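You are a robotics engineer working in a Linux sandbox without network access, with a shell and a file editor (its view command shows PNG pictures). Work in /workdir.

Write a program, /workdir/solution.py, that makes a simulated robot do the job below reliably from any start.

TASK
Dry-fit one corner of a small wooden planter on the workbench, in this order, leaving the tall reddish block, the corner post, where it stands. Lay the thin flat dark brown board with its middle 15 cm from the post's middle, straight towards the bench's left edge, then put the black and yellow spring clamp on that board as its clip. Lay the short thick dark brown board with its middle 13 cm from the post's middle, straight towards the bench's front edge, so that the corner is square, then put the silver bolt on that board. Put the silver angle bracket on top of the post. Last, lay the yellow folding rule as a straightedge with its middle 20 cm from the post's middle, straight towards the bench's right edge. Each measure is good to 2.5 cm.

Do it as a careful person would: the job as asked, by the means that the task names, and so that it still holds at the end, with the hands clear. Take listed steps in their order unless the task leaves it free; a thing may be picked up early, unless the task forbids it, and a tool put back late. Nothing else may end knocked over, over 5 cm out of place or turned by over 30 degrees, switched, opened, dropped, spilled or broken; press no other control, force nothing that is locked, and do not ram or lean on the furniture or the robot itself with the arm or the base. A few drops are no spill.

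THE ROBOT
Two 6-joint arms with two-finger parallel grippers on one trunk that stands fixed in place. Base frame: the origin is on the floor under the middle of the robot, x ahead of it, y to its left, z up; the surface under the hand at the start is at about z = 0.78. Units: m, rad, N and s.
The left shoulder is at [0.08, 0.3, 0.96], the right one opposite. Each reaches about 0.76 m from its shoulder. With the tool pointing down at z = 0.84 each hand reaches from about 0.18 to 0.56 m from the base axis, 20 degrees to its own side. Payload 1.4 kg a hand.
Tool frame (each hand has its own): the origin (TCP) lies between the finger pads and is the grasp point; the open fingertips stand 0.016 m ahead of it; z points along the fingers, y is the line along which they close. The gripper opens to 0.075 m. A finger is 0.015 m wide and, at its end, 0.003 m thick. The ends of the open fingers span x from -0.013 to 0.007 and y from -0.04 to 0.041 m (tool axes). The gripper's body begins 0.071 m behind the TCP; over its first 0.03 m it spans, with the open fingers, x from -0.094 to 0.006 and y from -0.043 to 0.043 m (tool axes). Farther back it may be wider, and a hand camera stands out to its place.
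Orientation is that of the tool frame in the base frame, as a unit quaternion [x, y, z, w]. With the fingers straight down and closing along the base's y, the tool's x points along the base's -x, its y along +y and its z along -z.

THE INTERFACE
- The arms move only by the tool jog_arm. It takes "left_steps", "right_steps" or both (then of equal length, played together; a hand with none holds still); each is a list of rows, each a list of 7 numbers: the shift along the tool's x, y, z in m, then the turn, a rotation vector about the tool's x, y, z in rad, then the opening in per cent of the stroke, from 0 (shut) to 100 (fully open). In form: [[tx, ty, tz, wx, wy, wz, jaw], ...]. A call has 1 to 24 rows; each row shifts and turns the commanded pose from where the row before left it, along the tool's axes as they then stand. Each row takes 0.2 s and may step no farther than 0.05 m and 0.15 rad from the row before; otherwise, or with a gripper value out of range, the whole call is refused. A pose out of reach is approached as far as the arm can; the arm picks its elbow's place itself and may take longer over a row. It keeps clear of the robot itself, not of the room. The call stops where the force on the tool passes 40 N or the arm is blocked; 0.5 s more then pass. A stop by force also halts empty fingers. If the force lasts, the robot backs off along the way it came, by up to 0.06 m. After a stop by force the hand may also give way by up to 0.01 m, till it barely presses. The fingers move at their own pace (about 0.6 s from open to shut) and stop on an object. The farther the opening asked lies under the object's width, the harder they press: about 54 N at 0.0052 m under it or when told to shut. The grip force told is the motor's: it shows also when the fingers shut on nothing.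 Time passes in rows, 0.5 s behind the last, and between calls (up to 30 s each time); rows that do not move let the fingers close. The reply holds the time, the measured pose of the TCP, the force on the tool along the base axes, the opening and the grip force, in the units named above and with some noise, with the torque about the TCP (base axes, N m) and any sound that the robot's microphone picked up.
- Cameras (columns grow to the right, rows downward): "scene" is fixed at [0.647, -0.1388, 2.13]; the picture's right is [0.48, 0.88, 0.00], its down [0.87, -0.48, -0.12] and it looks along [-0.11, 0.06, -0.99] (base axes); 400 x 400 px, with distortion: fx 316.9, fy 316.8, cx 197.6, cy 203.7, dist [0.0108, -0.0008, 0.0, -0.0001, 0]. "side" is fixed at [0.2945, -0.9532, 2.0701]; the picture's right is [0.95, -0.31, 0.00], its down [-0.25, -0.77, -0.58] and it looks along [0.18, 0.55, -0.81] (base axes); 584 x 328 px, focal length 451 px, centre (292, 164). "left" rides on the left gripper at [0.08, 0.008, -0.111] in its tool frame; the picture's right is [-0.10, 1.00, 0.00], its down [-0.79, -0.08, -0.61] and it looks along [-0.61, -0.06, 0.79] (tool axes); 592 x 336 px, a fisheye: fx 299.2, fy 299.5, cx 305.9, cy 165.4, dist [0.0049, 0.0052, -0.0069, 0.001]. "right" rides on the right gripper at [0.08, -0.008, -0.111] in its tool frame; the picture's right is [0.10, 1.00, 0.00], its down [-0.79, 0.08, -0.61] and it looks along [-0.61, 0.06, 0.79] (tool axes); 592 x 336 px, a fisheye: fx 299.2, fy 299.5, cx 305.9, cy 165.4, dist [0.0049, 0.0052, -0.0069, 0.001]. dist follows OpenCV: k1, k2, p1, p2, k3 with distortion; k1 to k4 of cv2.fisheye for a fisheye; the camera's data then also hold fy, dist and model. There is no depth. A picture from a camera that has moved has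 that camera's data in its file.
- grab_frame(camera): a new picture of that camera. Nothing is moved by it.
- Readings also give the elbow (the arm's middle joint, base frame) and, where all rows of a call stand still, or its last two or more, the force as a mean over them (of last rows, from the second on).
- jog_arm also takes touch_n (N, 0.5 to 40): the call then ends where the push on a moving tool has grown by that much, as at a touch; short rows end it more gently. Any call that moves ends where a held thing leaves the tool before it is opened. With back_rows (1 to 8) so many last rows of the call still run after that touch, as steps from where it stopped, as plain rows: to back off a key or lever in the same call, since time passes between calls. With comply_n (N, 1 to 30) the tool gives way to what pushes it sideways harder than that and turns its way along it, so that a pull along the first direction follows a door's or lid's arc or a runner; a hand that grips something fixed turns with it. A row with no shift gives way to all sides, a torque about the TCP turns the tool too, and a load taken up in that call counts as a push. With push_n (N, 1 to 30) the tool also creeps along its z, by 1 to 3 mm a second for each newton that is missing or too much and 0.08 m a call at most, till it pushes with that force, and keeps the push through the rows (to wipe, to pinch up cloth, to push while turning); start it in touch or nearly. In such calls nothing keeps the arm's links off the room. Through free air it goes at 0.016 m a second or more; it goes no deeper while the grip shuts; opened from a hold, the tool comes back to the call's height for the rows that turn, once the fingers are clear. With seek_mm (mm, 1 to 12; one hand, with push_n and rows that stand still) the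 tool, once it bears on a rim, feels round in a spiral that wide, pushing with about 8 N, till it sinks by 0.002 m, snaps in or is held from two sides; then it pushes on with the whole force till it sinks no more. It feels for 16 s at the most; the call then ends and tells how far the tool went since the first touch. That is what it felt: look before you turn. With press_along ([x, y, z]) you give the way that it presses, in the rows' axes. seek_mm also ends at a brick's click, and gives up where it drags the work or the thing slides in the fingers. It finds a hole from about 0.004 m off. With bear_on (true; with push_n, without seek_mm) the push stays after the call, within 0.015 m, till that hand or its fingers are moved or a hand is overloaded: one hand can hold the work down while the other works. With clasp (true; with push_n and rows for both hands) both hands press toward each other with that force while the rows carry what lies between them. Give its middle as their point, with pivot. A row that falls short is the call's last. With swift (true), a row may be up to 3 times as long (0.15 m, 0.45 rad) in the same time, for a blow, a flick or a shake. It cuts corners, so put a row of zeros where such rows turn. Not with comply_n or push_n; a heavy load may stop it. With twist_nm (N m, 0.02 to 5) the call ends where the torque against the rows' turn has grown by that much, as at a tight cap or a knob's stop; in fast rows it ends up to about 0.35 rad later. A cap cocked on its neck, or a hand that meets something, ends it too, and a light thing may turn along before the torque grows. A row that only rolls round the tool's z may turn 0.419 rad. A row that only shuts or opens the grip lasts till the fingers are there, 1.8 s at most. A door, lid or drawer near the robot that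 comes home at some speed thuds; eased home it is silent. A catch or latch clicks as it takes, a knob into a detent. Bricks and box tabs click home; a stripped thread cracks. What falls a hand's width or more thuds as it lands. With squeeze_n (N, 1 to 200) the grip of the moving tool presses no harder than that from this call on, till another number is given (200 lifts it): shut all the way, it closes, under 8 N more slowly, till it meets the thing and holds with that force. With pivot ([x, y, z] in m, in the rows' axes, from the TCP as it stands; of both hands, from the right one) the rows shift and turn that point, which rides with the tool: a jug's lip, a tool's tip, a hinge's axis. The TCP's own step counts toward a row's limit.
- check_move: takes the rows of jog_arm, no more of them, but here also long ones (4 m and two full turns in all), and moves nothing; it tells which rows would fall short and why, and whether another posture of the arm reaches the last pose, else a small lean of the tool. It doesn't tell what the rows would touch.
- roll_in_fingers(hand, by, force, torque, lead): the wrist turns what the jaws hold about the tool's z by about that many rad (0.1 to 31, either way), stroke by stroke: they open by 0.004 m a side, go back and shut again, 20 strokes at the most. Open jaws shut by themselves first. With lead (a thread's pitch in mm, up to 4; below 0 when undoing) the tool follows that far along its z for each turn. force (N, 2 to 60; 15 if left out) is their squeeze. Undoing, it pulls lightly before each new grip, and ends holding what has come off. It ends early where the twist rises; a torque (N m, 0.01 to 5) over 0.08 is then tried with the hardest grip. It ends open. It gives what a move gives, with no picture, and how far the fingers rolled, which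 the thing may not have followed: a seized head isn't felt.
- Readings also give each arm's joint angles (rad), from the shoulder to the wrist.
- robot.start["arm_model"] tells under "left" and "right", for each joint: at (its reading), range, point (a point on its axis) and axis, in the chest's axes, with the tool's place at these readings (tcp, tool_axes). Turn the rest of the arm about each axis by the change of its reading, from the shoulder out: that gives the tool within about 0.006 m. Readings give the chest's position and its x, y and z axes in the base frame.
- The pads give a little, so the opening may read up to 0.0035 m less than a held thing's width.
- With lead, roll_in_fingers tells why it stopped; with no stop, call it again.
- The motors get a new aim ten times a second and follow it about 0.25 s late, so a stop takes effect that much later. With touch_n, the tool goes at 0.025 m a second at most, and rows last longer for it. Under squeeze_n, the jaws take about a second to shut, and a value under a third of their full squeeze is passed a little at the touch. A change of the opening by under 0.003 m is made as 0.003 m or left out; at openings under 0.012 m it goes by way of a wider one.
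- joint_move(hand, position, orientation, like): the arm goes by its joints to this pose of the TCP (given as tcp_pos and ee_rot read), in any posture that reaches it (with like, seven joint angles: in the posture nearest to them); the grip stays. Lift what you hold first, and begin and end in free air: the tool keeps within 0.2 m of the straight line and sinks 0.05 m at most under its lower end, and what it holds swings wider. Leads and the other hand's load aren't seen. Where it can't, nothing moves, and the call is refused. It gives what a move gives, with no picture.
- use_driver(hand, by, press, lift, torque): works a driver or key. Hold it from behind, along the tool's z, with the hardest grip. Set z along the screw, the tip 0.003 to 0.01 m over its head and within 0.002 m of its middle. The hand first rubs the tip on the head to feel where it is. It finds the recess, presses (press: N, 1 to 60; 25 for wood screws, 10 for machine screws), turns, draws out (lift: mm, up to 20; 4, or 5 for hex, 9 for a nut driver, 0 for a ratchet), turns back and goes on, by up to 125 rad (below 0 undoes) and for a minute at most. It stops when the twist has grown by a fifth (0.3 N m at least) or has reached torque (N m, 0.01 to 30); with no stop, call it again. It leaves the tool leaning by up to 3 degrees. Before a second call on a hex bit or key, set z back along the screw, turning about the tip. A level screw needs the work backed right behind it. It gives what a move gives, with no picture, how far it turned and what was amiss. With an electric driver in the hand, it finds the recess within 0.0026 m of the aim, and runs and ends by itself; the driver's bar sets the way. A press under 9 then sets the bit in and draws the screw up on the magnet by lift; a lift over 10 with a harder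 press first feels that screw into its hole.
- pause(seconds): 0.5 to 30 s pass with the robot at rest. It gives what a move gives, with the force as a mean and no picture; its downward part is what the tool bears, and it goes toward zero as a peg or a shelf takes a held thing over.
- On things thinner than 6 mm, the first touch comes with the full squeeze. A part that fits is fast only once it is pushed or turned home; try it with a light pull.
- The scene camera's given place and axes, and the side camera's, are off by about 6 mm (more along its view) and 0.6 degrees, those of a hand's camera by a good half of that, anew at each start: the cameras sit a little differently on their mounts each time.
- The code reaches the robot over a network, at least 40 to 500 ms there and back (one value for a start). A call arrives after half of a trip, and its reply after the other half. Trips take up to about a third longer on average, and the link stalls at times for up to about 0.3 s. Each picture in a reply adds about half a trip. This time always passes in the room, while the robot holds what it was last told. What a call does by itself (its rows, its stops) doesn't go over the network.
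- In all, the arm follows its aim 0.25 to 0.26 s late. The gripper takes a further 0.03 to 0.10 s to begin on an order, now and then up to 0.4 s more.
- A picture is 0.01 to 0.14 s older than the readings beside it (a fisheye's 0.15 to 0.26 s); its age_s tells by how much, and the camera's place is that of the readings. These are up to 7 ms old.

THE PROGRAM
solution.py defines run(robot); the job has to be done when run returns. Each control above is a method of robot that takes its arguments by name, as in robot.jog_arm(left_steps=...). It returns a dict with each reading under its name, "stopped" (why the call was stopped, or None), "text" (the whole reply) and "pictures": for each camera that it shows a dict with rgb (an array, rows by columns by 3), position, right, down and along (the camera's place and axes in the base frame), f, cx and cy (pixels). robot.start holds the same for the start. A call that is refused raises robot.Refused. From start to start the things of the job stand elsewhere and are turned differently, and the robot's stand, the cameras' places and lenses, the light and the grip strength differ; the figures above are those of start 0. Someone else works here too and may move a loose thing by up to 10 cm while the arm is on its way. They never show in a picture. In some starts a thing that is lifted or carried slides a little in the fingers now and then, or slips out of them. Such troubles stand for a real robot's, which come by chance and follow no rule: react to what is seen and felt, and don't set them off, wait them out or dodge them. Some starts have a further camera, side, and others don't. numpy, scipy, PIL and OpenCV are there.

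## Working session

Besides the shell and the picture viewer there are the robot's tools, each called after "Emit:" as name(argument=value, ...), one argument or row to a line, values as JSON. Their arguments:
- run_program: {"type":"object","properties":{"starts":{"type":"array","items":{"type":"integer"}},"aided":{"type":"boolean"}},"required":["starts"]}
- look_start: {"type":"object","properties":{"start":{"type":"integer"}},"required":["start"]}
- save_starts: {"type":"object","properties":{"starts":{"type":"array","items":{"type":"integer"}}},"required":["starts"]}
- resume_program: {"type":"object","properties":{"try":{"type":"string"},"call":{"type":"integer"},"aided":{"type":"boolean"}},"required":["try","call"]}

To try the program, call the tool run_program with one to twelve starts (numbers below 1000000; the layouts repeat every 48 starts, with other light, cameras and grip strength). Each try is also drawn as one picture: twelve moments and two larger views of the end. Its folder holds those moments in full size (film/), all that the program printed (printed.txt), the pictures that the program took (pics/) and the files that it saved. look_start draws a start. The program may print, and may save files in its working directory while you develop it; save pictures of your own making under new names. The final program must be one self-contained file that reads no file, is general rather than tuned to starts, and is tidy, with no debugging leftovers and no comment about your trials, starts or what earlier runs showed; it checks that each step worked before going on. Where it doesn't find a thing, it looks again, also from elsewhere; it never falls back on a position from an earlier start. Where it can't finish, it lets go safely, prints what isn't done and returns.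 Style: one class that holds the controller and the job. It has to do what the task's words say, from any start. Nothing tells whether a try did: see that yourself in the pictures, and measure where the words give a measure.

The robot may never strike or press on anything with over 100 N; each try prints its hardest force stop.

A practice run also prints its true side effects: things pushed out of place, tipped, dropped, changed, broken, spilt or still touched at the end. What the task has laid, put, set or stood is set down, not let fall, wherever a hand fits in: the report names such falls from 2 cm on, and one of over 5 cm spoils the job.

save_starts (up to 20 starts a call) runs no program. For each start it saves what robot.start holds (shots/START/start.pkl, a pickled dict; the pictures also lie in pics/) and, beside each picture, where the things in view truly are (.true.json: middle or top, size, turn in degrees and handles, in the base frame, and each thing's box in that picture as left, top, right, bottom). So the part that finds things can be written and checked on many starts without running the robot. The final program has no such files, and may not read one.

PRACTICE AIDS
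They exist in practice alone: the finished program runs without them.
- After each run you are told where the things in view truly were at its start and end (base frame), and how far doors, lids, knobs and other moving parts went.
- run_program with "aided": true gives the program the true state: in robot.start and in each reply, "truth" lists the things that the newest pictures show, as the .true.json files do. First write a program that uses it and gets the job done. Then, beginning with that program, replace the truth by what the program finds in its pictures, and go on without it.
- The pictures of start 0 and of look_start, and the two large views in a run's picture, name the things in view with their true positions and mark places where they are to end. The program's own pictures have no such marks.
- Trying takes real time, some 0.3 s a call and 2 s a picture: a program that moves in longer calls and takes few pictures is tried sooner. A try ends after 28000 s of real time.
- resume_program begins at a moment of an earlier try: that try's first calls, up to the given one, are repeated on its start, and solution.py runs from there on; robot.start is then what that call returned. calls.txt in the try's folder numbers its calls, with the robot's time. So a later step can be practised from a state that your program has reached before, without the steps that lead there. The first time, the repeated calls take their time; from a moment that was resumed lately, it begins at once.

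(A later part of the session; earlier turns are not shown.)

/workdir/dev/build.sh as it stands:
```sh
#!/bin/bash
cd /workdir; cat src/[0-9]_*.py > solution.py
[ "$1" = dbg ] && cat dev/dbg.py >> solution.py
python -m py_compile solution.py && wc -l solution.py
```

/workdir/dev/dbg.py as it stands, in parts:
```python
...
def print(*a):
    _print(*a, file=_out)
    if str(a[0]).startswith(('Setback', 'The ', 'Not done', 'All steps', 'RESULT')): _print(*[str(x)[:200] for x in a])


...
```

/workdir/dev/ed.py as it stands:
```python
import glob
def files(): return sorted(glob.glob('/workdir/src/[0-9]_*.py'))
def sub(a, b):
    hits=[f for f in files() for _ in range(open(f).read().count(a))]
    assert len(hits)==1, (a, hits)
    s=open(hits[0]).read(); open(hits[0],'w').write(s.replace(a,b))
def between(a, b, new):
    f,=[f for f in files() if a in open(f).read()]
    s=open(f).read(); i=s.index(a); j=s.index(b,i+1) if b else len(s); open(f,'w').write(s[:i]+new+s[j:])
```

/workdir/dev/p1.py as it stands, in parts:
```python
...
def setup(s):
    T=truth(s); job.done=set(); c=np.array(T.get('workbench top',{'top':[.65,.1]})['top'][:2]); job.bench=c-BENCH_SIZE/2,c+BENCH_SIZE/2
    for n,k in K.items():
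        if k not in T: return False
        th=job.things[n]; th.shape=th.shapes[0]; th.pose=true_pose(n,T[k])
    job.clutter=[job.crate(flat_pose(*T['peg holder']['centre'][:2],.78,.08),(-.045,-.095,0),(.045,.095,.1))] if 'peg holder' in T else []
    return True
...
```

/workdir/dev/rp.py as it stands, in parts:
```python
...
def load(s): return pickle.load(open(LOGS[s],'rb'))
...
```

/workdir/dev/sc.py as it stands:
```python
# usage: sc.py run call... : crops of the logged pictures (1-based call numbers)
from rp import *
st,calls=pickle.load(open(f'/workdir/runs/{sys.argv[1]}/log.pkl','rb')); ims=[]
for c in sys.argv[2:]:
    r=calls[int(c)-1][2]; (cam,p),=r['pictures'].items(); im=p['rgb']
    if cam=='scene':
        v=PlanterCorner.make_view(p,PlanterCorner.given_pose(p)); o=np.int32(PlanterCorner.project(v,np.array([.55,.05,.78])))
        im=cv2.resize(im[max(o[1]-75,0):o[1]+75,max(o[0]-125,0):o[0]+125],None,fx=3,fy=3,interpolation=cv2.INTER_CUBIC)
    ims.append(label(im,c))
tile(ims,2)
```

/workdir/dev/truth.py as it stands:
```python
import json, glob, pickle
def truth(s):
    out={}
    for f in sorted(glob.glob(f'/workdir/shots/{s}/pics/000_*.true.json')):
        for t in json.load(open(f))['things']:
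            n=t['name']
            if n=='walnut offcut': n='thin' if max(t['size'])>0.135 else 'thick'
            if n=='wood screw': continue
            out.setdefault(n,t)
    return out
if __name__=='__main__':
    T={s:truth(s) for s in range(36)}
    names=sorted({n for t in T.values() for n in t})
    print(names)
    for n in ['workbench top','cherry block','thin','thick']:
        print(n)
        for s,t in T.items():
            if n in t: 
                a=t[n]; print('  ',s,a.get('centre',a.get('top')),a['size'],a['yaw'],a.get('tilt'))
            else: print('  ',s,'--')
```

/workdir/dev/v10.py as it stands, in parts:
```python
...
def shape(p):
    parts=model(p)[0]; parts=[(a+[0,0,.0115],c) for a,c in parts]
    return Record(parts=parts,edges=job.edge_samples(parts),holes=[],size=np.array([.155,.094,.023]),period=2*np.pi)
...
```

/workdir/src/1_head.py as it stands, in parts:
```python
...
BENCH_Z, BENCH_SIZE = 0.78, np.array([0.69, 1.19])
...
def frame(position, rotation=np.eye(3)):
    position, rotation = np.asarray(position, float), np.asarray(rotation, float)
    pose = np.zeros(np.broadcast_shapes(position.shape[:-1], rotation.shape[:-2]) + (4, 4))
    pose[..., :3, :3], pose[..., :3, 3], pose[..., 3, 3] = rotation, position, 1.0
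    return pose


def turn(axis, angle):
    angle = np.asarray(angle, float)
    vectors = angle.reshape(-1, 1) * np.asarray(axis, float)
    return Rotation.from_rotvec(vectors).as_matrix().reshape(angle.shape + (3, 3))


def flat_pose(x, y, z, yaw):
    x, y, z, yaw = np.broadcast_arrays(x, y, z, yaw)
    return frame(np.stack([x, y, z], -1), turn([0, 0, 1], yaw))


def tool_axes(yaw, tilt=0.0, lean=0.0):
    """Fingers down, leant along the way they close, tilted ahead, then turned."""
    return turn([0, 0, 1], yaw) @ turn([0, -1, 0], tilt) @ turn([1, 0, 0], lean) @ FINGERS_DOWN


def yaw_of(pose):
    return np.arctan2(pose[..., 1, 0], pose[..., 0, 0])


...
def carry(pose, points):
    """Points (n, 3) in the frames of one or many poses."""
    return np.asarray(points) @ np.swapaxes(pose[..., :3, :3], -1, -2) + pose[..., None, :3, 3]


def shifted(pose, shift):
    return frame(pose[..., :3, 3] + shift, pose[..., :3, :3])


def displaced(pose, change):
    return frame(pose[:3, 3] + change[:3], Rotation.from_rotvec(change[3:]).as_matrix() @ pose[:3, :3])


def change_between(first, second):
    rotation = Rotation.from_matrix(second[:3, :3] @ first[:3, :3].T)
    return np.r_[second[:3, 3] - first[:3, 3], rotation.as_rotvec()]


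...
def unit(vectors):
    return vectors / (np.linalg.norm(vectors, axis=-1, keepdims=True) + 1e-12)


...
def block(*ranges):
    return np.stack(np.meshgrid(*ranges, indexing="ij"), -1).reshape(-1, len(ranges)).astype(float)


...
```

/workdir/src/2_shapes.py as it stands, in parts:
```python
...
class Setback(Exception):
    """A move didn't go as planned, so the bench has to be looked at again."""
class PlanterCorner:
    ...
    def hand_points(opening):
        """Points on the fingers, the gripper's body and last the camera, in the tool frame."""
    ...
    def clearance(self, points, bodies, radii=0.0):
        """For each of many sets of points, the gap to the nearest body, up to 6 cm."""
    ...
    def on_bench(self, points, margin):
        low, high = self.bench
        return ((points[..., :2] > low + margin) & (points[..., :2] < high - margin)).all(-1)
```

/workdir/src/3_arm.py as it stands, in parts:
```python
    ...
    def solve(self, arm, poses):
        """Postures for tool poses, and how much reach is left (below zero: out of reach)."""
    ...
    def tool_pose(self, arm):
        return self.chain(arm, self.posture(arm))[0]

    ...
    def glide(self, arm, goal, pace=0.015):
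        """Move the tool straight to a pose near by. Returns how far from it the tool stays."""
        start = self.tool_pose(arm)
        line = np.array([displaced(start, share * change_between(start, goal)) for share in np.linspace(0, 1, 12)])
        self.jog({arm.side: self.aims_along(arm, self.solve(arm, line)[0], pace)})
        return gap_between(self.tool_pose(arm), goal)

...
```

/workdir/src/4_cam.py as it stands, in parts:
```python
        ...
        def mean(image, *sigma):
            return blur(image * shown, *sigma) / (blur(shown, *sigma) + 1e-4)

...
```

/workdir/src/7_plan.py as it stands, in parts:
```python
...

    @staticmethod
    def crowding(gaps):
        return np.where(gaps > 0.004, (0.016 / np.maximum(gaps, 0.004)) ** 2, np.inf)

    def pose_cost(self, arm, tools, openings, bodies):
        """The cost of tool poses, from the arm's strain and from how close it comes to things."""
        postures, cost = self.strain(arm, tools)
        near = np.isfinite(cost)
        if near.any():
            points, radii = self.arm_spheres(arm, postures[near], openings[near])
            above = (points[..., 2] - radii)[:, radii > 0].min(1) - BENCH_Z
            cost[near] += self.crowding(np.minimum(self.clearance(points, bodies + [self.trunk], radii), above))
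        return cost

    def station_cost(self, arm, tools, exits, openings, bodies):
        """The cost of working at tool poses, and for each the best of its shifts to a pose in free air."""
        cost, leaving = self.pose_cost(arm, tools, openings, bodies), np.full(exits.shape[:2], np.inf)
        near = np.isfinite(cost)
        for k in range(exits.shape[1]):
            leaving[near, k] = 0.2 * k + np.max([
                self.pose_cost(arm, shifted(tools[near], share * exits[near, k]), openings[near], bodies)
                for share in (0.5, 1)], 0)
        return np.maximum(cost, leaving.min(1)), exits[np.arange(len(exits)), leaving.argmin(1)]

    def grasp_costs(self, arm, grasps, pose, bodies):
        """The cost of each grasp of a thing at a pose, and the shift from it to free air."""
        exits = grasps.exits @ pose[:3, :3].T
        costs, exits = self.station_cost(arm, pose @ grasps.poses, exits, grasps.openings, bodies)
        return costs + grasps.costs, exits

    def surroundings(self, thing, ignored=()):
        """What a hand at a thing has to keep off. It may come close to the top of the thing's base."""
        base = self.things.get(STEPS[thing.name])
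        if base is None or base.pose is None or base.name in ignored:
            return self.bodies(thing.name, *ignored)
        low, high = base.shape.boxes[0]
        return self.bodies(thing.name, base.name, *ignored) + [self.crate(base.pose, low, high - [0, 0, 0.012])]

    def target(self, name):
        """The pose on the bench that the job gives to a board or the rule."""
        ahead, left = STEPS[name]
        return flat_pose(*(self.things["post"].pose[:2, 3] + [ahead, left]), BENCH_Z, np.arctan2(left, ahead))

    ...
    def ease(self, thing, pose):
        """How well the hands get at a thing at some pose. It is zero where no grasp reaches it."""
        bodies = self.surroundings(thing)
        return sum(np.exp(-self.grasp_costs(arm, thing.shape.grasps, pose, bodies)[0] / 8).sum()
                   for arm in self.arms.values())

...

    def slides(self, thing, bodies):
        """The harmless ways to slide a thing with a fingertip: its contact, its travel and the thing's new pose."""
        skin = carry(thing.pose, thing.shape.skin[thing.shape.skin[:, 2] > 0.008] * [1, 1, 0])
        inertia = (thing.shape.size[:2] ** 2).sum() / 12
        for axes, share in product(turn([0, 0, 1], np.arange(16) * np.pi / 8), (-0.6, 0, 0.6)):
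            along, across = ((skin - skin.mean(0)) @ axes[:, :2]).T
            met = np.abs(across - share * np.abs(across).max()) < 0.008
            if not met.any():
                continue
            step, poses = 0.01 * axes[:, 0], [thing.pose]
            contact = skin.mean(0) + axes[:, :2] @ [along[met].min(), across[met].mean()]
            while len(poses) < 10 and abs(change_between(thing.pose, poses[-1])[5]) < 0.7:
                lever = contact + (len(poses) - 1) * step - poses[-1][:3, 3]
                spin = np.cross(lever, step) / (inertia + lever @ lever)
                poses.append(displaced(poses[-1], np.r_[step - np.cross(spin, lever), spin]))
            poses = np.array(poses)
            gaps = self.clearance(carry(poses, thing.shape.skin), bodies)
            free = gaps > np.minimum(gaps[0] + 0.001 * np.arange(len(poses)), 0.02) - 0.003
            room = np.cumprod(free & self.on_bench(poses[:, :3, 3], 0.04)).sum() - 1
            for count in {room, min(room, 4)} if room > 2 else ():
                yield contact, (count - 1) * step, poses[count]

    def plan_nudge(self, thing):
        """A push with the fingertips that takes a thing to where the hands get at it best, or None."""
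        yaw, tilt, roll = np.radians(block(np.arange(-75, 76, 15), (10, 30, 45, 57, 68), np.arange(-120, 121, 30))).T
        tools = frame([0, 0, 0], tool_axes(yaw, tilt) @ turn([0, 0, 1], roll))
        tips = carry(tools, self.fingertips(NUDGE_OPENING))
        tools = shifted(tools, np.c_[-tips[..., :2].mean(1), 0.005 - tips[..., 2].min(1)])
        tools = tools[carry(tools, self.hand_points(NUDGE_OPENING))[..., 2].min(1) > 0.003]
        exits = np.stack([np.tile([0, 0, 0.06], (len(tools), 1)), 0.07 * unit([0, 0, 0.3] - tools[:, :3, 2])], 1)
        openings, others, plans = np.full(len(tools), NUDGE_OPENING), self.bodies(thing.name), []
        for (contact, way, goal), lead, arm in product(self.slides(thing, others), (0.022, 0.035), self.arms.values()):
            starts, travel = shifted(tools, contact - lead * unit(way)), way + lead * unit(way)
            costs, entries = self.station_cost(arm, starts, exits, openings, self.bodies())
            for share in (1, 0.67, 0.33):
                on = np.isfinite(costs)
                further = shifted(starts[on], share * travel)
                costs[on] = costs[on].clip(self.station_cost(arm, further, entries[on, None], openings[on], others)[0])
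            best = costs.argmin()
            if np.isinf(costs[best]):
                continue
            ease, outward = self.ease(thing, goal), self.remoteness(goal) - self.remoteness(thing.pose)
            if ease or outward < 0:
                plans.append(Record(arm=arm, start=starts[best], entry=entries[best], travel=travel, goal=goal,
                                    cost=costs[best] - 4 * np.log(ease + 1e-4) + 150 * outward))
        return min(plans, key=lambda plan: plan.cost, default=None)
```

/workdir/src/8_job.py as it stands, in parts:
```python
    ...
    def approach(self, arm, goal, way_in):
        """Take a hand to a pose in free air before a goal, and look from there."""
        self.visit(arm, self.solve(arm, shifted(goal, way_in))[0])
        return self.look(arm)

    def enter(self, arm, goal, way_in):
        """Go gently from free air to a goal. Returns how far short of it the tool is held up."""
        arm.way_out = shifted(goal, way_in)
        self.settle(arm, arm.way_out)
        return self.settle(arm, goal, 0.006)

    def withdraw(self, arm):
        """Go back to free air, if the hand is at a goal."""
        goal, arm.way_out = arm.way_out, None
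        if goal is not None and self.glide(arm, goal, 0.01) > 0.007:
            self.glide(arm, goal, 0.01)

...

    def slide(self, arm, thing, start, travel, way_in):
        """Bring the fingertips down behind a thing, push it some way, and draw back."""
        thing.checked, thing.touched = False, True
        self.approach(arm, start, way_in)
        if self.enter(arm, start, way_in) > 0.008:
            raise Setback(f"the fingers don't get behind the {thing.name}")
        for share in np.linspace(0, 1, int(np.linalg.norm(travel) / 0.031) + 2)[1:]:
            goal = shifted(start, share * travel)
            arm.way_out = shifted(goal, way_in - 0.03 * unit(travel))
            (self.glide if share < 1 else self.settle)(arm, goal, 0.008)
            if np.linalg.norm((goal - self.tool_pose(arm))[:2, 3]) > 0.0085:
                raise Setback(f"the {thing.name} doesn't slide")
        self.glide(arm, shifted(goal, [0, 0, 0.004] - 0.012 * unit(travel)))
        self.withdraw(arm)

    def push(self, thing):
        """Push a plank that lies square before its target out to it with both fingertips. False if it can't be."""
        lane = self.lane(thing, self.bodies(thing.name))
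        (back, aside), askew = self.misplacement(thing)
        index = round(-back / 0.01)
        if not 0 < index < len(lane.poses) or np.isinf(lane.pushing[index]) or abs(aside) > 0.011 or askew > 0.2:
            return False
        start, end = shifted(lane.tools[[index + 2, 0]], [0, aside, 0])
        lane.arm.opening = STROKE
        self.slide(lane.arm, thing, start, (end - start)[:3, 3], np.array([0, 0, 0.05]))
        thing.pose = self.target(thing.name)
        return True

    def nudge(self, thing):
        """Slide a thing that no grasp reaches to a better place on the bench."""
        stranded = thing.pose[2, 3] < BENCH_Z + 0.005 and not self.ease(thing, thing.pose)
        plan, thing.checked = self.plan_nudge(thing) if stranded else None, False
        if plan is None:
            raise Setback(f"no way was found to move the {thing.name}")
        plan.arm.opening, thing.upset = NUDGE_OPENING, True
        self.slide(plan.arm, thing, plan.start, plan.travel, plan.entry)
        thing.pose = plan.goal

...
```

```bash
cd /workdir; cd dev; cat > q12.py <<'E'
from p1 import *
setup(38)
for n in ('thin board','thick board'): job.things[n].pose=job.target(n); job.done.add(n)
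job.things['clamp'].pose=flat_pose(.741,.275,.80,0); job.things['bolt'].pose=flat_pose(.611,.125,.82,0); job.done|={'clamp','bolt'}
th=job.things['bracket']; bodies=job.surroundings(th); arm=job.arms['right']
for across,z in ((0,.042),(.011,.049),(-.011,.049),(.013,.051)):
    pt=carry(th.pose,[(-.0285,across,z)])[0]
    yaw,tilt,roll=np.radians(block(np.arange(10,70,4),np.arange(48,80,3),np.arange(-45,46,5))).T
    axes=tool_axes(yaw,tilt)@turn([0,0,1],roll)
    T=frame(pt+0*yaw[:,None],axes)@frame([.0015,0,.006-.016])
    q,r=job.solve(arm,T); hand=carry(T,job.hand_points(.037))
    low=hand[:,-8:,2].min(1)-.78; n=th.pose[:3,0]; mis=np.degrees(np.arccos(np.abs(axes[:,:,1]@n))); up=np.degrees(np.arcsin(axes[:,2,1]))
    gap=job.clearance(hand,[th])
    print(across,z,pt.round(3))
    for lim,uplim in ((35,12),(45,12),(50,20),(55,30)):
        ok=(low>.008)&(mis<lim)&(np.abs(up)<uplim)&(gap>.003); i=np.flatnonzero(ok)[r[ok].argmax()]
        print('   mis<%d up<%d: reach %.0f yaw %.0f tilt %.0f roll %.0f mis %.0f up %.0f low %.0f'%(lim,uplim,r[i]*1e3,*np.degrees([yaw[i],tilt[i],roll[i]]),mis[i],up[i],low[i]*1e3))
E
OMP_NUM_THREADS=1 python q12.py; python sc.py 028_start38 183 203 249 2>&1 | tail -2
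```

```text
0 0.042 [ 0.762 -0.058  0.822]
   mis<35 up<12: reach -13 yaw 30 tilt 60 roll -10 mis 32 up -9 low 10
   mis<45 up<12: reach -11 yaw 22 tilt 60 roll -10 mis 40 up -9 low 10
   mis<50 up<20: reach -9 yaw 26 tilt 60 roll -20 mis 34 up -17 low 10
   mis<55 up<30: reach -6 yaw 30 tilt 60 roll -35 mis 34 up -30 low 17
0.011 0.049 [ 0.758 -0.068  0.829]
   mis<35 up<12: reach 3 yaw 30 tilt 63 roll -10 mis 33 up -9 low 9
   mis<45 up<12: reach 5 yaw 22 tilt 63 roll -10 mis 40 up -9 low 9
   mis<50 up<20: reach 6 yaw 22 tilt 63 roll -20 mis 38 up -18 low 10
   mis<55 up<30: reach 9 yaw 26 tilt 63 roll -30 mis 36 up -26 low 13
-0.011 0.049 [ 0.767 -0.048  0.829]
   mis<35 up<12: reach -14 yaw 34 tilt 63 roll -10 mis 29 up -9 low 9
   mis<45 up<12: reach -14 yaw 34 tilt 63 roll -10 mis 29 up -9 low 9
   mis<50 up<20: reach -11 yaw 34 tilt 63 roll -20 mis 28 up -18 low 10
   mis<55 up<30: reach -7 yaw 30 tilt 63 roll -30 mis 33 up -26 low 13
0.013 0.051 [ 0.757 -0.069  0.831]
   mis<35 up<12: reach 4 yaw 30 tilt 63 roll -10 mis 33 up -9 low 11
   mis<45 up<12: reach 6 yaw 22 tilt 63 roll -10 mis 40 up -9 low 11
   mis<50 up<20: reach 7 yaw 22 tilt 63 roll -20 mis 38 up -18 low 12
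   mis<55 up<30: reach 10 yaw 26 tilt 63 roll -30 mis 36 up -26 low 15/workdir/dev/q12.py:12: RuntimeWarning: invalid value encountered in arccos
  low=hand[:,-8:,2].min(1)-.78; n=th.pose[:3,0]; mis=np.degrees(np.arccos(np.abs(axes[:,:,1]@n))); up=np.degrees(np.arcsin(axes[:,2,1]))
```

View /workdir/view/m.png

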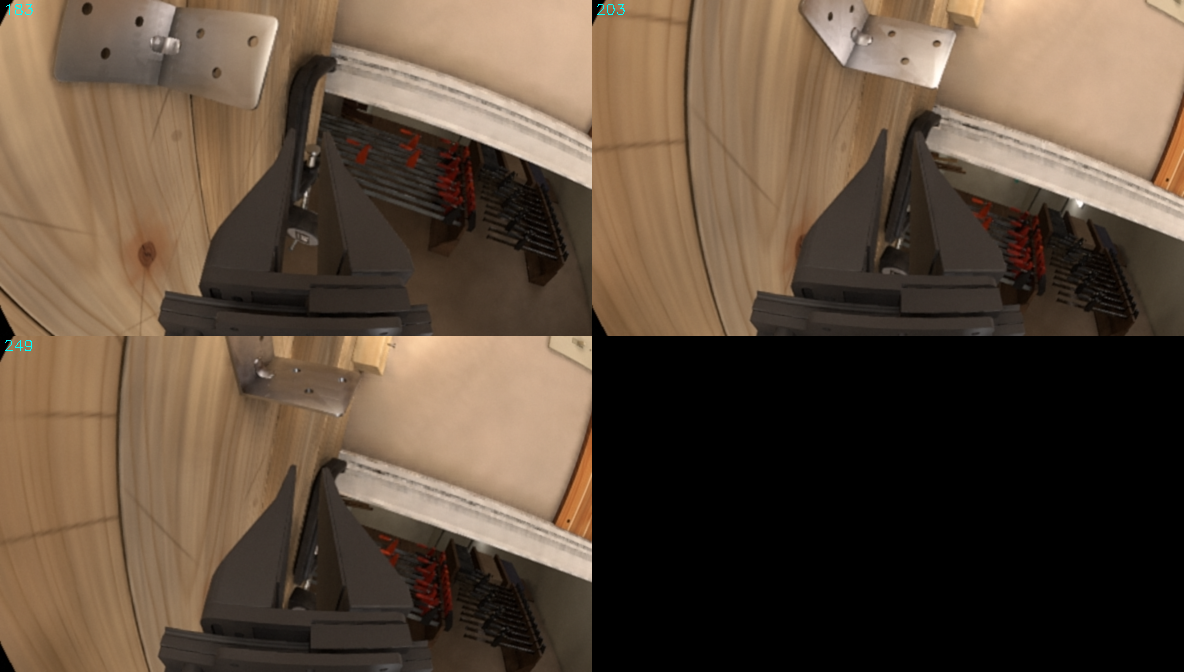

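```bash
cd /workdir; cp -r src bak3; cat > /tmp/edit.py <<'E'
from ed import *
between('''    def slides(self''','''    def plan_nudge''','''    @staticmethod
    def contacts(thing, axes):
        """Where a fingertip may meet a thing to move it along the first of some axes, and how far before that it
        comes down: on the bench behind the thing, or right on a flat top."""
        skin = carry(thing.pose, thing.shape.skin[thing.shape.skin[:, 2] > 0.008] * [1, 1, 0])
        along, across = ((skin - skin.mean(0)) @ axes[:, :2]).T
        for share, lead in product((-0.6, 0, 0.6), (0.022, 0.035)):
            met = np.abs(across - share * np.abs(across).max()) < 0.008
            if met.any():
                yield skin.mean(0) + axes[:, :2] @ [along[met].min(), across[met].mean()], lead
        for part, _ in thing.shape.parts:
            top = part[part[:, 2] > part[:, 2].max() - 0.001]
            if np.ptp(top[:, :2], axis=0).min() > 0.03:
                yield carry(thing.pose, top).mean(0), 0.0

    def slides(self, thing, bodies):
        """The harmless ways to slide a thing with a fingertip: its start, its travel and the thing's new pose."""
        inertia = (thing.shape.size[:2] ** 2).sum() / 12
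        for axes in turn([0, 0, 1], np.arange(16) * np.pi / 8):
            for contact, lead in self.contacts(thing, axes):
                way, poses = axes[:, 0], [thing.pose]
                while len(poses) < 11 and abs(change_between(thing.pose, poses[-1])[5]) < 0.7:
                    lever = (contact + 0.01 * (len(poses) - 1) * way - poses[-1][:3, 3]) * [1, 1, 0]
                    spin = np.cross(lever, way) / (inertia + lever @ lever)
                    poses.append(displaced(poses[-1], 0.01 * np.r_[way - np.cross(spin, lever), spin]))
                poses = np.array(poses)
                gaps = self.clearance(carry(poses, thing.shape.skin), bodies)
                free = gaps > np.minimum(gaps[0] + 0.001 * np.arange(len(poses)), 0.03) - 0.003
                room = np.cumprod(free & self.on_bench(poses[:, :3, 3], 0.04)).sum() - 1
                for count in {room, min(room, 4)} if room > 2 else ():
                    yield contact - lead * way, (0.01 * count + 0.7 * lead) * way, poses[count]

''')
between('''        for (contact, way, goal), lead, arm in product(''','''            costs, entries = self.station_cost(arm, starts''','''        for (start, travel, goal), arm in product(self.slides(thing, others), self.arms.values()):
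            starts, press = shifted(tools, start), 0.014 * (start[2] > BENCH_Z + 0.001)
''')
sub('''                plans.append(Record(arm=arm, start=starts[best], entry=entries[best], travel=travel, goal=goal,
                                    cost=costs[best] - 4 * np.log(ease + 1e-4) + 150 * outward))
''','''                cost = costs[best] - 4 * np.log(ease + 1e-4) + 150 * outward - 1000 * press
                plans.append(Record(arm=arm, cost=cost, start=starts[best], entry=entries[best],
                                    travel=travel, press=press, goal=goal))
''')
sub('"""A push with the fingertips that takes a thing','"""A push or drag with the fingertips that takes a thing')
between('''    def slide(self, arm''','''    def push(self''','''    def slide(self, arm, thing, start, travel, way_in, press=0.0):
        """Bring the fingertips down behind a thing, or press them some depth on it, move it along, and draw back."""
        thing.checked, thing.touched, back = False, True, unit(travel) * (not press)
        self.approach(arm, start, way_in)
        if self.enter(arm, start, way_in) > 0.008:
            raise Setback(f"the fingers don't get at the {thing.name}")
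        for share in np.linspace(0, 1, int(np.linalg.norm(travel) / 0.031) + 2)[0 if press else 1:]:
            goal = shifted(start, share * travel)
            arm.way_out = shifted(goal, way_in - 0.03 * back)
            (self.glide if share < 1 or press else self.settle)(arm, shifted(goal, [0, 0, -press]), 0.008)
            if np.linalg.norm((goal - self.tool_pose(arm))[:2, 3]) > 0.0085 + press:
                raise Setback(f"the {thing.name} doesn't slide")
        self.glide(arm, shifted(goal, [0, 0, 0.004] - 0.012 * back))
        self.withdraw(arm)

''')
sub('plan.travel, plan.entry)','plan.travel, plan.entry, plan.press)')
E
PYTHONPATH=dev python /tmp/edit.py; cat > dev/hybrid.py <<'E'


# replays the logged replies of RUN up to call N, then goes on with the real robot (use with resume_program)
class _Hybrid:
    def __init__(s, robot, run, n):
        import pickle
        s.r, s.Refused, s.i, s.n = robot, robot.Refused, 0, n
        s.start, s.log = pickle.load(open('/workdir/runs/%s/log.pkl' % run, 'rb'))
    def __getattr__(s, name):
        def call(**k):
            if s.i < s.n:
                c = s.log[s.i]; s.i += 1
                assert c[0] == name, (s.i, c[0], name)
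                return c[2]
            return getattr(s.r, name)(**k)
        return call
_run = run
def run(robot): _run(_Hybrid(robot, RUN, N))
E
cd dev; export OMP_NUM_THREADS=1; cat > q13.py <<'E'
from q9 import *
setup(38)
for n in ('thin board','thick board'): job.things[n].pose=job.target(n); job.done.add(n)
job.things['clamp'].pose=flat_pose(.741,.275,.80,0); job.things['bolt'].pose=flat_pose(.611,.125,.82,0); job.done|={'clamp','bolt'}
th=job.things['bracket']; t0=time.time(); p=job.plan_nudge(th); print(time.time()-t0,p.arm.side,p.cost,p.press,p.travel,p.start.round(3),p.goal[:2,3],np.degrees(yaw_of(p.goal)),job.ease(th,p.goal),job.solve(p.arm,p.start))
E
python q13.py; grep -n "survey\|PICK\|inspect" ../runs/028_start38/log.txt | sed -n 16,30p | cut -c1-100; sed -n 170,182p ../runs/028_start38/calls.txt | cut -c1-100
```

```text
6.575377464294434 right -32.35683619824117 0.014 [-0.09238795 -0.03826834  0.        ] [[ 0.5   -0.324  0.803  0.723]
 [-0.866 -0.187  0.464 -0.054]
 [-0.    -0.927 -0.375  0.803]
 [ 0.     0.     0.     1.   ]] [ 0.64371681 -0.08395055] 168.79333658168665 37.95528673820312 (array([ 0.38752333,  1.27175784,  1.14931139, -0.46306405,  1.44468435,
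       -1.62204315]), np.float64(0.043744685100353724))
140:[143 356s] PICK bolt left w58 open75 tilt42 slant0 cost6.7 at [ 0.555 -0.075  0.797] entry [-0.0
163:[168 403s]    inspect bolt 1 0.66/0.74 (4 1 174d)
169:[171 409s] survey thin *(1 -2 2d) post*(5 3 1d) thick*(-0 -0 0d) rule*(-0 2 0d) clamp*(3 -1 1d) 
172:[175 421s]    inspect bracket 1 0.95/1.00 (-2 -0 1d)
174:[179 429s] survey thin *(1 -2 2d) post*(5 3 1d) thick*(-0 -0 0d) rule*(-0 2 0d) clamp*(3 -1 1d) 
190:[196 466s] survey thin *(1 -2 2d) post*(5 3 1d) thick*(-0 -0 0d) rule*(-0 2 0d) clamp*(3 -1 1d) 
193:[200 485s]    inspect bracket 1 0.96/1.00 (-2 1 0d)
213:[220 533s] survey thin *(1 -2 2d) post*(5 3 1d) thick*(-0 -0 0d) rule*(-0 2 0d) clamp*(3 -1 1d) 
216:[224 550s]    inspect bracket 1 0.67/1.00 (-2 -1 -5d)
232:[239 586s] survey thin *(1 -2 2d) post*(5 3 1d) thick*(-0 -0 0d) rule*(-0 2 0d) clamp*(3 -1 1d) 
235:[243 606s]    inspect bracket 1 0.84/1.00 (1 -1 2d)
251:[262 657s] survey thin *(1 -2 2d) post*(5 3 1d) thick*(-0 -0 0d) rule*(-0 2 0d) clamp*(3 -1 1d) 
254:[265 673s]    inspect bracket 1 0.65/1.00 (-2 -2 1d)
257:[270 687s] survey thin *(1 -2 2d) post*(5 3 1d) thick*(-0 -0 0d) rule*(-0 2 0d) clamp*(3 -1 1d) 
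260:[273 695s]    inspect bracket 1 0.64/1.00 (-0 -2 0d)
170 409.5 s grab_frame
171 409.9 s grab_frame
172 418.8 s jog_arm
173 419.9 s jog_arm
174 421.1 s pause
175 421.4 s grab_frame
176 428.2 s jog_arm
177 429.2 s jog_arm
178 429.5 s grab_frame
179 429.9 s grab_frame
180 439.0 s jog_arm
181 440.4 s jog_arm
182 441.7 s pause
```

```bash
cd /workdir; dev/build.sh dbg; cat dev/hybrid.py >> solution.py; echo "RUN, N = '028_start38', 179" >> solution.py; python -m py_compile solution.py
```

```text
1859 solution.py
```

Emit:
resume_program(
  try="028_start38",
  call=179,
  aided=true,
)

```text
start 38: the program ran to its end; ended at 1196 s after 240 calls; force stops 0; side effects: none; picture: runs/029_start38/film.png
truly, at the start (base frame, m): walnut offcut middle [0.421, 0.263, 0.79], turned -90.0 degrees; workbench top top [0.71, 0.16, 0.78], turned -90.0 degrees; spring clamp middle [0.51, 0.183, 0.792], turned -97.0 degrees; walnut offcut middle [0.451, 0.02, 0.8], turned 0.0 degrees; bolt middle [0.556, -0.09, 0.789], turned 22.0 degrees; angle bracket middle [0.736, -0.046, 0.81], turned 156.0 degrees; cherry block middle [0.741, 0.125, 0.845], turned -90.0 degrees; folding rule middle [0.57, -0.279, 0.797], turned -90.0 degrees; left bench drawer middle [0.575, 0.422, 0.645], slid to 0.0 (shut 0.0, open 0.36); right bench drawer middle [0.575, -0.103, 0.645], slid to 0.0 (shut 0.0, open 0.36); wood screw middle [0.75, 0.402, 0.809], turned -48.0 degrees; peg holder middle [0.744, 0.47, 0.826], turned -85.0 degrees; pencil middle [0.801, -0.38, 0.784], turned -90.0 degrees; wood screw middle [0.738, 0.538, 0.809], turned -85.0 degrees
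truly, at the end (base frame, m): walnut offcut middle [0.743, 0.278, 0.79], turned -90.0 degrees; workbench top top [0.71, 0.16, 0.78], turned -90.0 degrees; spring clamp middle [0.75, 0.268, 0.812], turned -178.0 degrees; walnut offcut middle [0.612, 0.128, 0.8], turned 0.0 degrees; bolt middle [0.614, 0.131, 0.829], turned 29.0 degrees; angle bracket middle [0.73, 0.131, 0.94], turned 69.0 degrees; cherry block middle [0.741, 0.125, 0.845], turned -90.0 degrees; folding rule middle [0.739, -0.08, 0.797], turned 86.0 degrees
truly, parts that move: left bench drawer slides from 0 (shut) to 360 (open) mm: 0 at the start, 0 to 0 on the way, 0 at the end; right bench drawer slides from 0 (shut) to 360 (open) mm: 0 at the start, 0 to 0 on the way, 0 at the end; clamp pad slides from -18 (shut) to 120 (open) mm: -0 at the start, -0 to -0 on the way, -0 at the end; clamp screw turns from 0 (shut) to 360 (open) degrees: -0 at the start, -0 to -0 on the way, -0 at the end; light switch turns from -25 (shut) to 25 (open) degrees: 25 at the start, 25 to 25 on the way, 25 at the end
The bracket is nudged at call 179
The bracket isn't where it seemed to be.
The bracket is nudged at call 227
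The bracket isn't where it seemed to be.
The bracket is nudged at call 271
The bracket isn't where it seemed to be.
All steps are done and measured.
RESULT post 0 | thin  2,3,0d,h20 clamp 7,-10,z22 thick 1,3,0d,h40 bolt 2,3,z29 brack -11,6,z95 rule -2,-5,-4d,h34
```

```bash
cd /workdir; awk '/NUDGE/{f=1} f' runs/029_start38/log.txt | grep -v "track\|rival" | cut -c1-200 | head -150
```

```text
[179 429s] NUDGE bracket right from [ 0.74  -0.043] to [ 0.647 -0.081] turn13 travel [-0.092 -0.038  0.   ] z [ 0.8   0.46 -0.37] x [ 0.5  -0.87 -0.  ] cost-32
The bracket is nudged at call 179
[183 470s]    look right reg [ 2.4 -2.5  0.7] h115
[184 472s]       glide [1.3 0.3 2.6] F [0. 1. 1.] w13.3
[185 477s]       feel  [0.  1.5 2.3] F [-10.  -4.   4.] w13.3
[186 479s]       feel  [ 3.5 -1.1  9.3] F [-8. -3.  6.] w13.3
[187 482s]       feel  [ 3.5  2.2 10.9] F [ 9.  3. -4.] w13.3
[188 484s]       feel  [5.1 0.2 9.2] F [ 4.  2. -2.] w13.3
[189 486s]       feel  [3.2 2.2 9.4] F [ 7.  2. -5.] w13.3
[190 488s]       feel  [ 2.7 -0.5  8.8] F [ 5.  3. -3.] w13.3
[191 490s]       glide [-2.6 -0.7 -5.4] F [ 3.  1. -4.] w13.3
[192 492s]       glide [-0.1 -0.7  1.8] F [ 4.  3. -2.] w13.3
[196 502s] survey thin *(1 -2 2d) post*(5 3 1d) thick*(-0 -0 0d) rule*(-0 2 0d) clamp*(3 -1 1d) brack(-89 -37 12d) bolt*(4 1 174d)
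[199 510s]    look right reg [ 0.7 -2.5 -1. ] h136
[199 510s]    fit bracket 0.24/1.00 was (-78 -57 112d) now (-78 -57 112d)
[199 510s]    inspect bracket 1 0.24/1.00 (-78 -57 112d)
[202 517s]    look right reg [-0.4  0.6  0.2] h153
[202 517s]    inspect bracket 2 0.18/1.00 (-78 -57 112d)
[205 527s]    look right reg [ 0.1 -1.3 -1.1] h185
[205 527s]    inspect bracket 3 0.17/1.00 (-78 -56 112d)
The bracket isn't where it seemed to be.
[208 540s]    adopt bracket 0.41/1.00 (-2 -1 -177d)
[208 540s] survey thin *(1 -2 2d) post*(5 3 1d) thick*(-0 -0 0d) rule*(-0 2 0d) clamp*(3 -1 1d) brack(-2 -1 -177d) bolt*(4 1 174d)
[211 559s]    look left reg [1.6 0.2 0.2] h303
[214 564s]    look left reg [ 1.8 -0.3  0.2] h300
[217 571s]    look left reg [-0.1  1.9 -0.2] h261
[221 581s]    look right reg [-0.4  1.3  2.1] h290
[224 588s]    look right reg [ 0.5 -0.8  1. ] h246
[224 588s]    adopt post 0.45/1.00 (3 2 -2d)
[224 588s]    adopt bracket 0.63/1.00 (1 0 0d)
[224 588s] sweep  thin *(4 -1 2d) post*(3 2 -2d) thick*(2 1 0d) rule*(2 3 0d) clamp*(5 0 1d) brack(1 0 0d) bolt*(7 2 174d) S [0. 0. 0. 0.]
[227 622s]    look right reg [-0.4 -2.  -1.1] h119
[227 622s]    fit bracket 0.98/1.00 was (1 1 0d) now (1 1 0d)
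[227 622s]    inspect bracket 1 0.98/1.00 (1 1 0d)
[227 622s]    adopt bracket 0.98/1.00 (1 1 0d)
[227 622s] NUDGE bracket right from [ 0.734 -0.044] to [ 0.642 -0.082] turn12 travel [-0.092 -0.038  0.   ] z [ 0.8   0.46 -0.37] x [ 0.5  -0.87 -0.  ] cost-32
The bracket is nudged at call 227
[230 640s]    look right reg [ 0.1 -0.8 -1.1] h111
[231 642s]       glide [ 0.1 -1.1 -2.4] F [ 3.  2. -3.] w13.3
[232 647s]       feel  [1.5 0.2 2.6] F [-6. -3.  3.] w13.3
[233 649s]       feel  [3.9 1.2 9.1] F [-6. -3.  3.] w13.3
[234 652s]       feel  [4.2 1.4 9.4] F [10.  3. -4.] w13.3
[235 654s]       feel  [2.9 0.6 7.8] F [ 5.  3. -3.] w13.3
[236 656s]       feel  [2.7 1.1 7.5] F [ 4.  2. -2.] w13.3
[237 658s]       feel  [1.6 0.4 6.9] F [ 4.  1. -3.] w13.3
[238 660s]       glide [-1.2 -1.  -2.9] F [ 2.  1. -5.] w13.3
[239 663s]       glide [ 1.8 -2.7  0.4] F [ 6.  3. -5.] w13.3
[243 671s] survey thin *(4 -1 2d) post*(3 2 -2d) thick*(2 1 0d) rule*(2 3 0d) clamp*(5 0 1d) brack(-83 -34 9d) bolt*(7 2 174d)
[246 679s]    look right reg [ 1.  -2.5 -1.8] h139
[246 679s]    fit bracket 0.26/1.00 was (-52 -36 -172d) now (-52 -36 -173d)
[246 679s]    inspect bracket 1 0.26/1.00 (-52 -36 -172d)
[249 686s]    look right reg [-0.1  2.  -1. ] h157
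[249 686s]    inspect bracket 2 0.15/1.00 (-64 -74 118d)
[252 697s]    look right reg [ 2.5 -4.2 -3.5] h155
[252 697s]    inspect bracket 3 0.13/1.00 (-63 -44 103d)
The bracket isn't where it seemed to be.
[255 712s]    adopt bracket 0.40/1.00 (2 0 178d)
[255 712s] survey thin *(4 -1 2d) post*(3 2 -2d) thick*(2 1 0d) rule*(2 3 0d) clamp*(5 0 1d) brack(2 0 178d) bolt*(7 2 174d)
[258 734s]    look left reg [-0.2  0.3 -0.7] h294
[261 739s]    look left reg [-0.8  0.6  0.8] h258
[265 750s]    look right reg [0.6 3.  1.7] h300
[268 754s]    look right reg [-0.1  0.4  0.7] h275
[268 754s]    adopt post 0.40/1.00 (6 3 -1d)
[268 754s]    adopt bracket 0.57/1.00 (-1 -2 -0d)
[268 754s] sweep  thin *(1 -2 2d) post*(6 3 -1d) thick*(-1 -0 0d) rule*(-1 2 0d) clamp*(2 -1 1d) brack(-1 -2 -0d) bolt*(4 1 174d) S [0. 0. 0. 0.]
[271 788s]    look right reg [-0.4 -1.6 -1.5] h116
[271 788s]    fit bracket 1.00/1.00 was (-2 -0 0d) now (-2 -0 0d)
[271 788s]    inspect bracket 1 1.00/1.00 (-2 -0 0d)
[271 788s]    adopt bracket 1.00/1.00 (-2 -0 0d)
[271 788s] NUDGE bracket right from [ 0.726 -0.047] to [ 0.634 -0.085] turn12 travel [-0.092 -0.038  0.   ] z [ 0.9   0.24 -0.37] x [ 0.26 -0.97 -0.  ] cost-34
The bracket is nudged at call 271
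[274 804s]    look right reg [ 0.5 -1.4 -2.7] h110
[275 806s]       glide [-0.7  1.5  0. ] F [-2. -1. -2.] w12.6
[276 812s]       feel  [1.8 0.5 4.9] F [-9. -4.  3.] w12.6
[277 813s]       feel  [1.1 0.1 2.8] F [-1.  0.  1.] w12.6
[278 814s]       feel  [1.7 3.3 8. ] F [-6. -2.  4.] w12.6
[279 817s]       feel  [3.4 2.5 8.6] F [ 8.  4. -5.] w12.6
[280 820s]       feel  [1.7 1.  6.8] F [ 5.  2. -2.] w12.6
[281 822s]       feel  [2.4 1.1 5. ] F [ 4.  2. -3.] w12.6
[282 824s]       feel  [1.5 2.2 5.3] F [ 5.  2. -3.] w12.6
[283 825s]       glide [-0.9 -2.4 -1.1] F [ 4.  2. -3.] w12.6
[284 828s]       glide [0.6 0.1 1.8] F [ 5.  3. -4.] w12.6
[288 836s] survey thin *(1 -2 2d) post*(6 3 -1d) thick*(-1 -0 0d) rule*(-1 2 0d) clamp*(2 -1 1d) brack(-87 -35 9d) bolt*(4 1 174d)
[291 844s]    look right reg [ 0.7 -0.6 -0.7] h136
[291 844s]    fit bracket 0.26/1.00 was (-58 -14 33d) now (-58 -14 33d)
[291 844s]    inspect bracket 1 0.26/1.00 (-58 -14 33d)
[294 851s]    look right reg [ 0.5 -0.9 -1.9] h228
[294 851s]    inspect bracket 2 0.17/1.00 (-60 -52 111d)
[297 861s]    look right reg [-0.4  1.5  0.4] h160
[297 861s]    inspect bracket 3 0.13/1.00 (-60 -52 110d)
The bracket isn't where it seemed to be.
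[300 876s]    adopt bracket 0.42/1.00 (-0 -2 -179d)
[300 876s] survey thin *(1 -2 2d) post*(6 3 -1d) thick*(-1 -0 0d) rule*(-1 2 0d) clamp*(2 -1 1d) brack(-0 -2 -179d) bolt*(4 1 174d)
[303 902s]    look left reg [ 2.  -0.9  0.4] h309
[306 908s]    look left reg [ 1.5  1.1 -0.7] h294
[310 919s]    look left reg [ 0.5  0.6 -0.6] h291
[313 924s]    look left reg [-0.5 -1.  -0.9] h275
[317 935s]    look right reg [-0.2  2.8  1.3] h293
[320 939s]    look right reg [0.8 0.6 0. ] h295
[323 944s]    look right reg [-0.4  1.5  0.1] h270
[323 944s]    adopt post 0.47/1.00 (3 4 -1d)
[323 944s]    adopt bracket 0.64/1.00 (-0 -2 0d)
[323 944s] sweep  thin *(3 -3 2d) post*(3 4 -1d) thick*(2 -2 0d) rule*(2 1 0d) clamp*(5 -2 1d) brack(-0 -2 0d) bolt*(6 -0 174d) S [0. 0. 0. 0.]
[326 978s]    look right reg [-0.3 -1.8 -1.6] h114
[326 978s]    fit bracket 0.98/1.00 was (0 -2 1d) now (0 -2 1d)
[326 978s]    inspect bracket 1 0.98/1.00 (0 -2 1d)
[326 978s]    adopt bracket 0.98/1.00 (0 -2 1d)
[326 978s] PICK bracket right w3 open49 tilt54 slant34 cost28.4 at [ 0.739 -0.064  0.826] entry [-0.046 -0.032  0.05 ]
[329 986s]    look right reg [-1.2  1.4 -2.1] h84
[329 986s]    fit bracket 0.81/1.00 was (0 -2 1d) now (-1 -0 -0d)
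[329 986s]    reconciled (-1 -0 -0d) tool [ 0.  -0.1 -0. ]
[330 988s]       glide [-0.1 -0.8 -3.2] F [ 6.  1. -2.] w49.0
[331 990s]       glide [-0.1  1.3 -1. ] F [ 6.  1. -2.] w49.0
[333 997s]       feel  [2.  1.5 3.5] F [-7. -3.  1.] w49.0
[334 999s]       feel  [ 1.7 -1.4  1.9] F [ 6.  2. -0.] w49.0
[335 1000s]       fingers 0 -> 1.8 N 58.1 F [2. 1. 1.]
[336 1005s]       glide [ -3.7  -3.3 -11.1] F [ 8.  3. -2.] w1.8
[337 1006s]       glide [ 0.9 -0.1  1.3] F [-2. -1. -3.] w1.8
[337 1006s] PUT bracket [ 0.59 -0.    0.78] yaw90 exit [0.    0.    0.059]
[340 1011s]    look right reg [-0.4 -2.  -2.1] h83
[341 1013s]       glide [-1.7 -0.1 -1.7] F [ 4.  3. -1.] w1.8
[342 1015s]       feel  [1.4 0.7 2.3] F [2. 1. 2.] w1.8
[343 1016s]       glide [-0.1  0.6  0.2] F [-4. -3.  1.] w1.8
[344 1018s]       fingers 49 -> 49.0 N 0.0 F [-1. -1.  1.]
[345 1020s]       glide [2.5 1.8 0.9] F [ 1.  1. -2.] w49.0
[348 1024s]    look right reg [ 0.6  0.1 -0.4] h227
[348 1024s]    fit bracket 0.45/0.90 was (1 -3 -2d) now (1 -3 -2d)
[348 1024s]    inspect bracket 1 0.45/0.90 (1 -3 -2d)
[348 1024s]    adopt bracket 0.45/0.90 (1 -3 -2d)
[351 1034s] survey thin *(3 -3 2d) post*(3 4 -1d) thick*(2 -2 0d) rule*(2 1 0d) clamp*(5 -2 1d) brack*(1 -3 -2d) bolt*(6 -0 174d)
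[351 1034s] PICK bracket left w3 open37 tilt60 slant0 cost8.3 at [ 0.587 -0.028  0.826] entry [0.    0.    0.051]
[355 1052s]    look left reg [ 1.2  1.9 -1.5] h84
[355 1052s]    fit bracket 0.36/0.24 was (1 -3 -2d) now (-3 -3 -2d)
[356 1055s]       glide [ 0.5  0.6 -0.7] F [ 1. -2.  1.] w37.1
[357 1058s]       feel  [-2.1 -0.1 -2.1] F [-2.  3.  2.] w37.1
[358 1059s]       fingers 0 -> 1.8 N 57.8 F [-2.  3.  2.]
[359 1061s]       glide [-0.2  0.6 -5.2] F [ 6. -7. -3.] w1.8
[359 1061s] PUT bracket [0.733 0.132 0.91 ] yaw69 exit [-0.035  0.013  0.035]
[362 1066s]    look left reg [-0.7 -1.1 -3.2] h207
[363 1068s]       glide [-0.2 -0.9 -3.6] F [ 8. -3.  0.] w1.8
[364 1069s]       glide [-0.5  0.7 -4.3] F [-4.  2. -4.] w1.8
[365 1071s]       glide [-2.8 -1.2 -0.8] F [12. -2.  2.] w1.8
[366 1072s]       glide [-1.6  1.7 -9.1] F [-3.  2. -2.] w1.8
[367 1074s]       feel  [-0.7 -2.8  1.3] F [-8.  2. -1.] w1.8
[368 1076s]       feel  [2.8 0.5 2.2] F [ 5. -1. -1.] w1.8
[369 1077s]       feel  [-0.5 -2.5  1.3] F [14. -4.  2.] w1.8
[370 1078s]       glide [-0.4  0.3 -0.1] F [-0. -0. -0.] w1.8
[371 1080s]       fingers 37 -> 36.7 N 0.0 F [ 6. -2.  1.]
[372 1082s]       glide [2.3 0.1 0.3] F [12. -3.  2.] w36.7
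[375 1086s]    look left reg [-0.9 -0.8  0.1] h272
```

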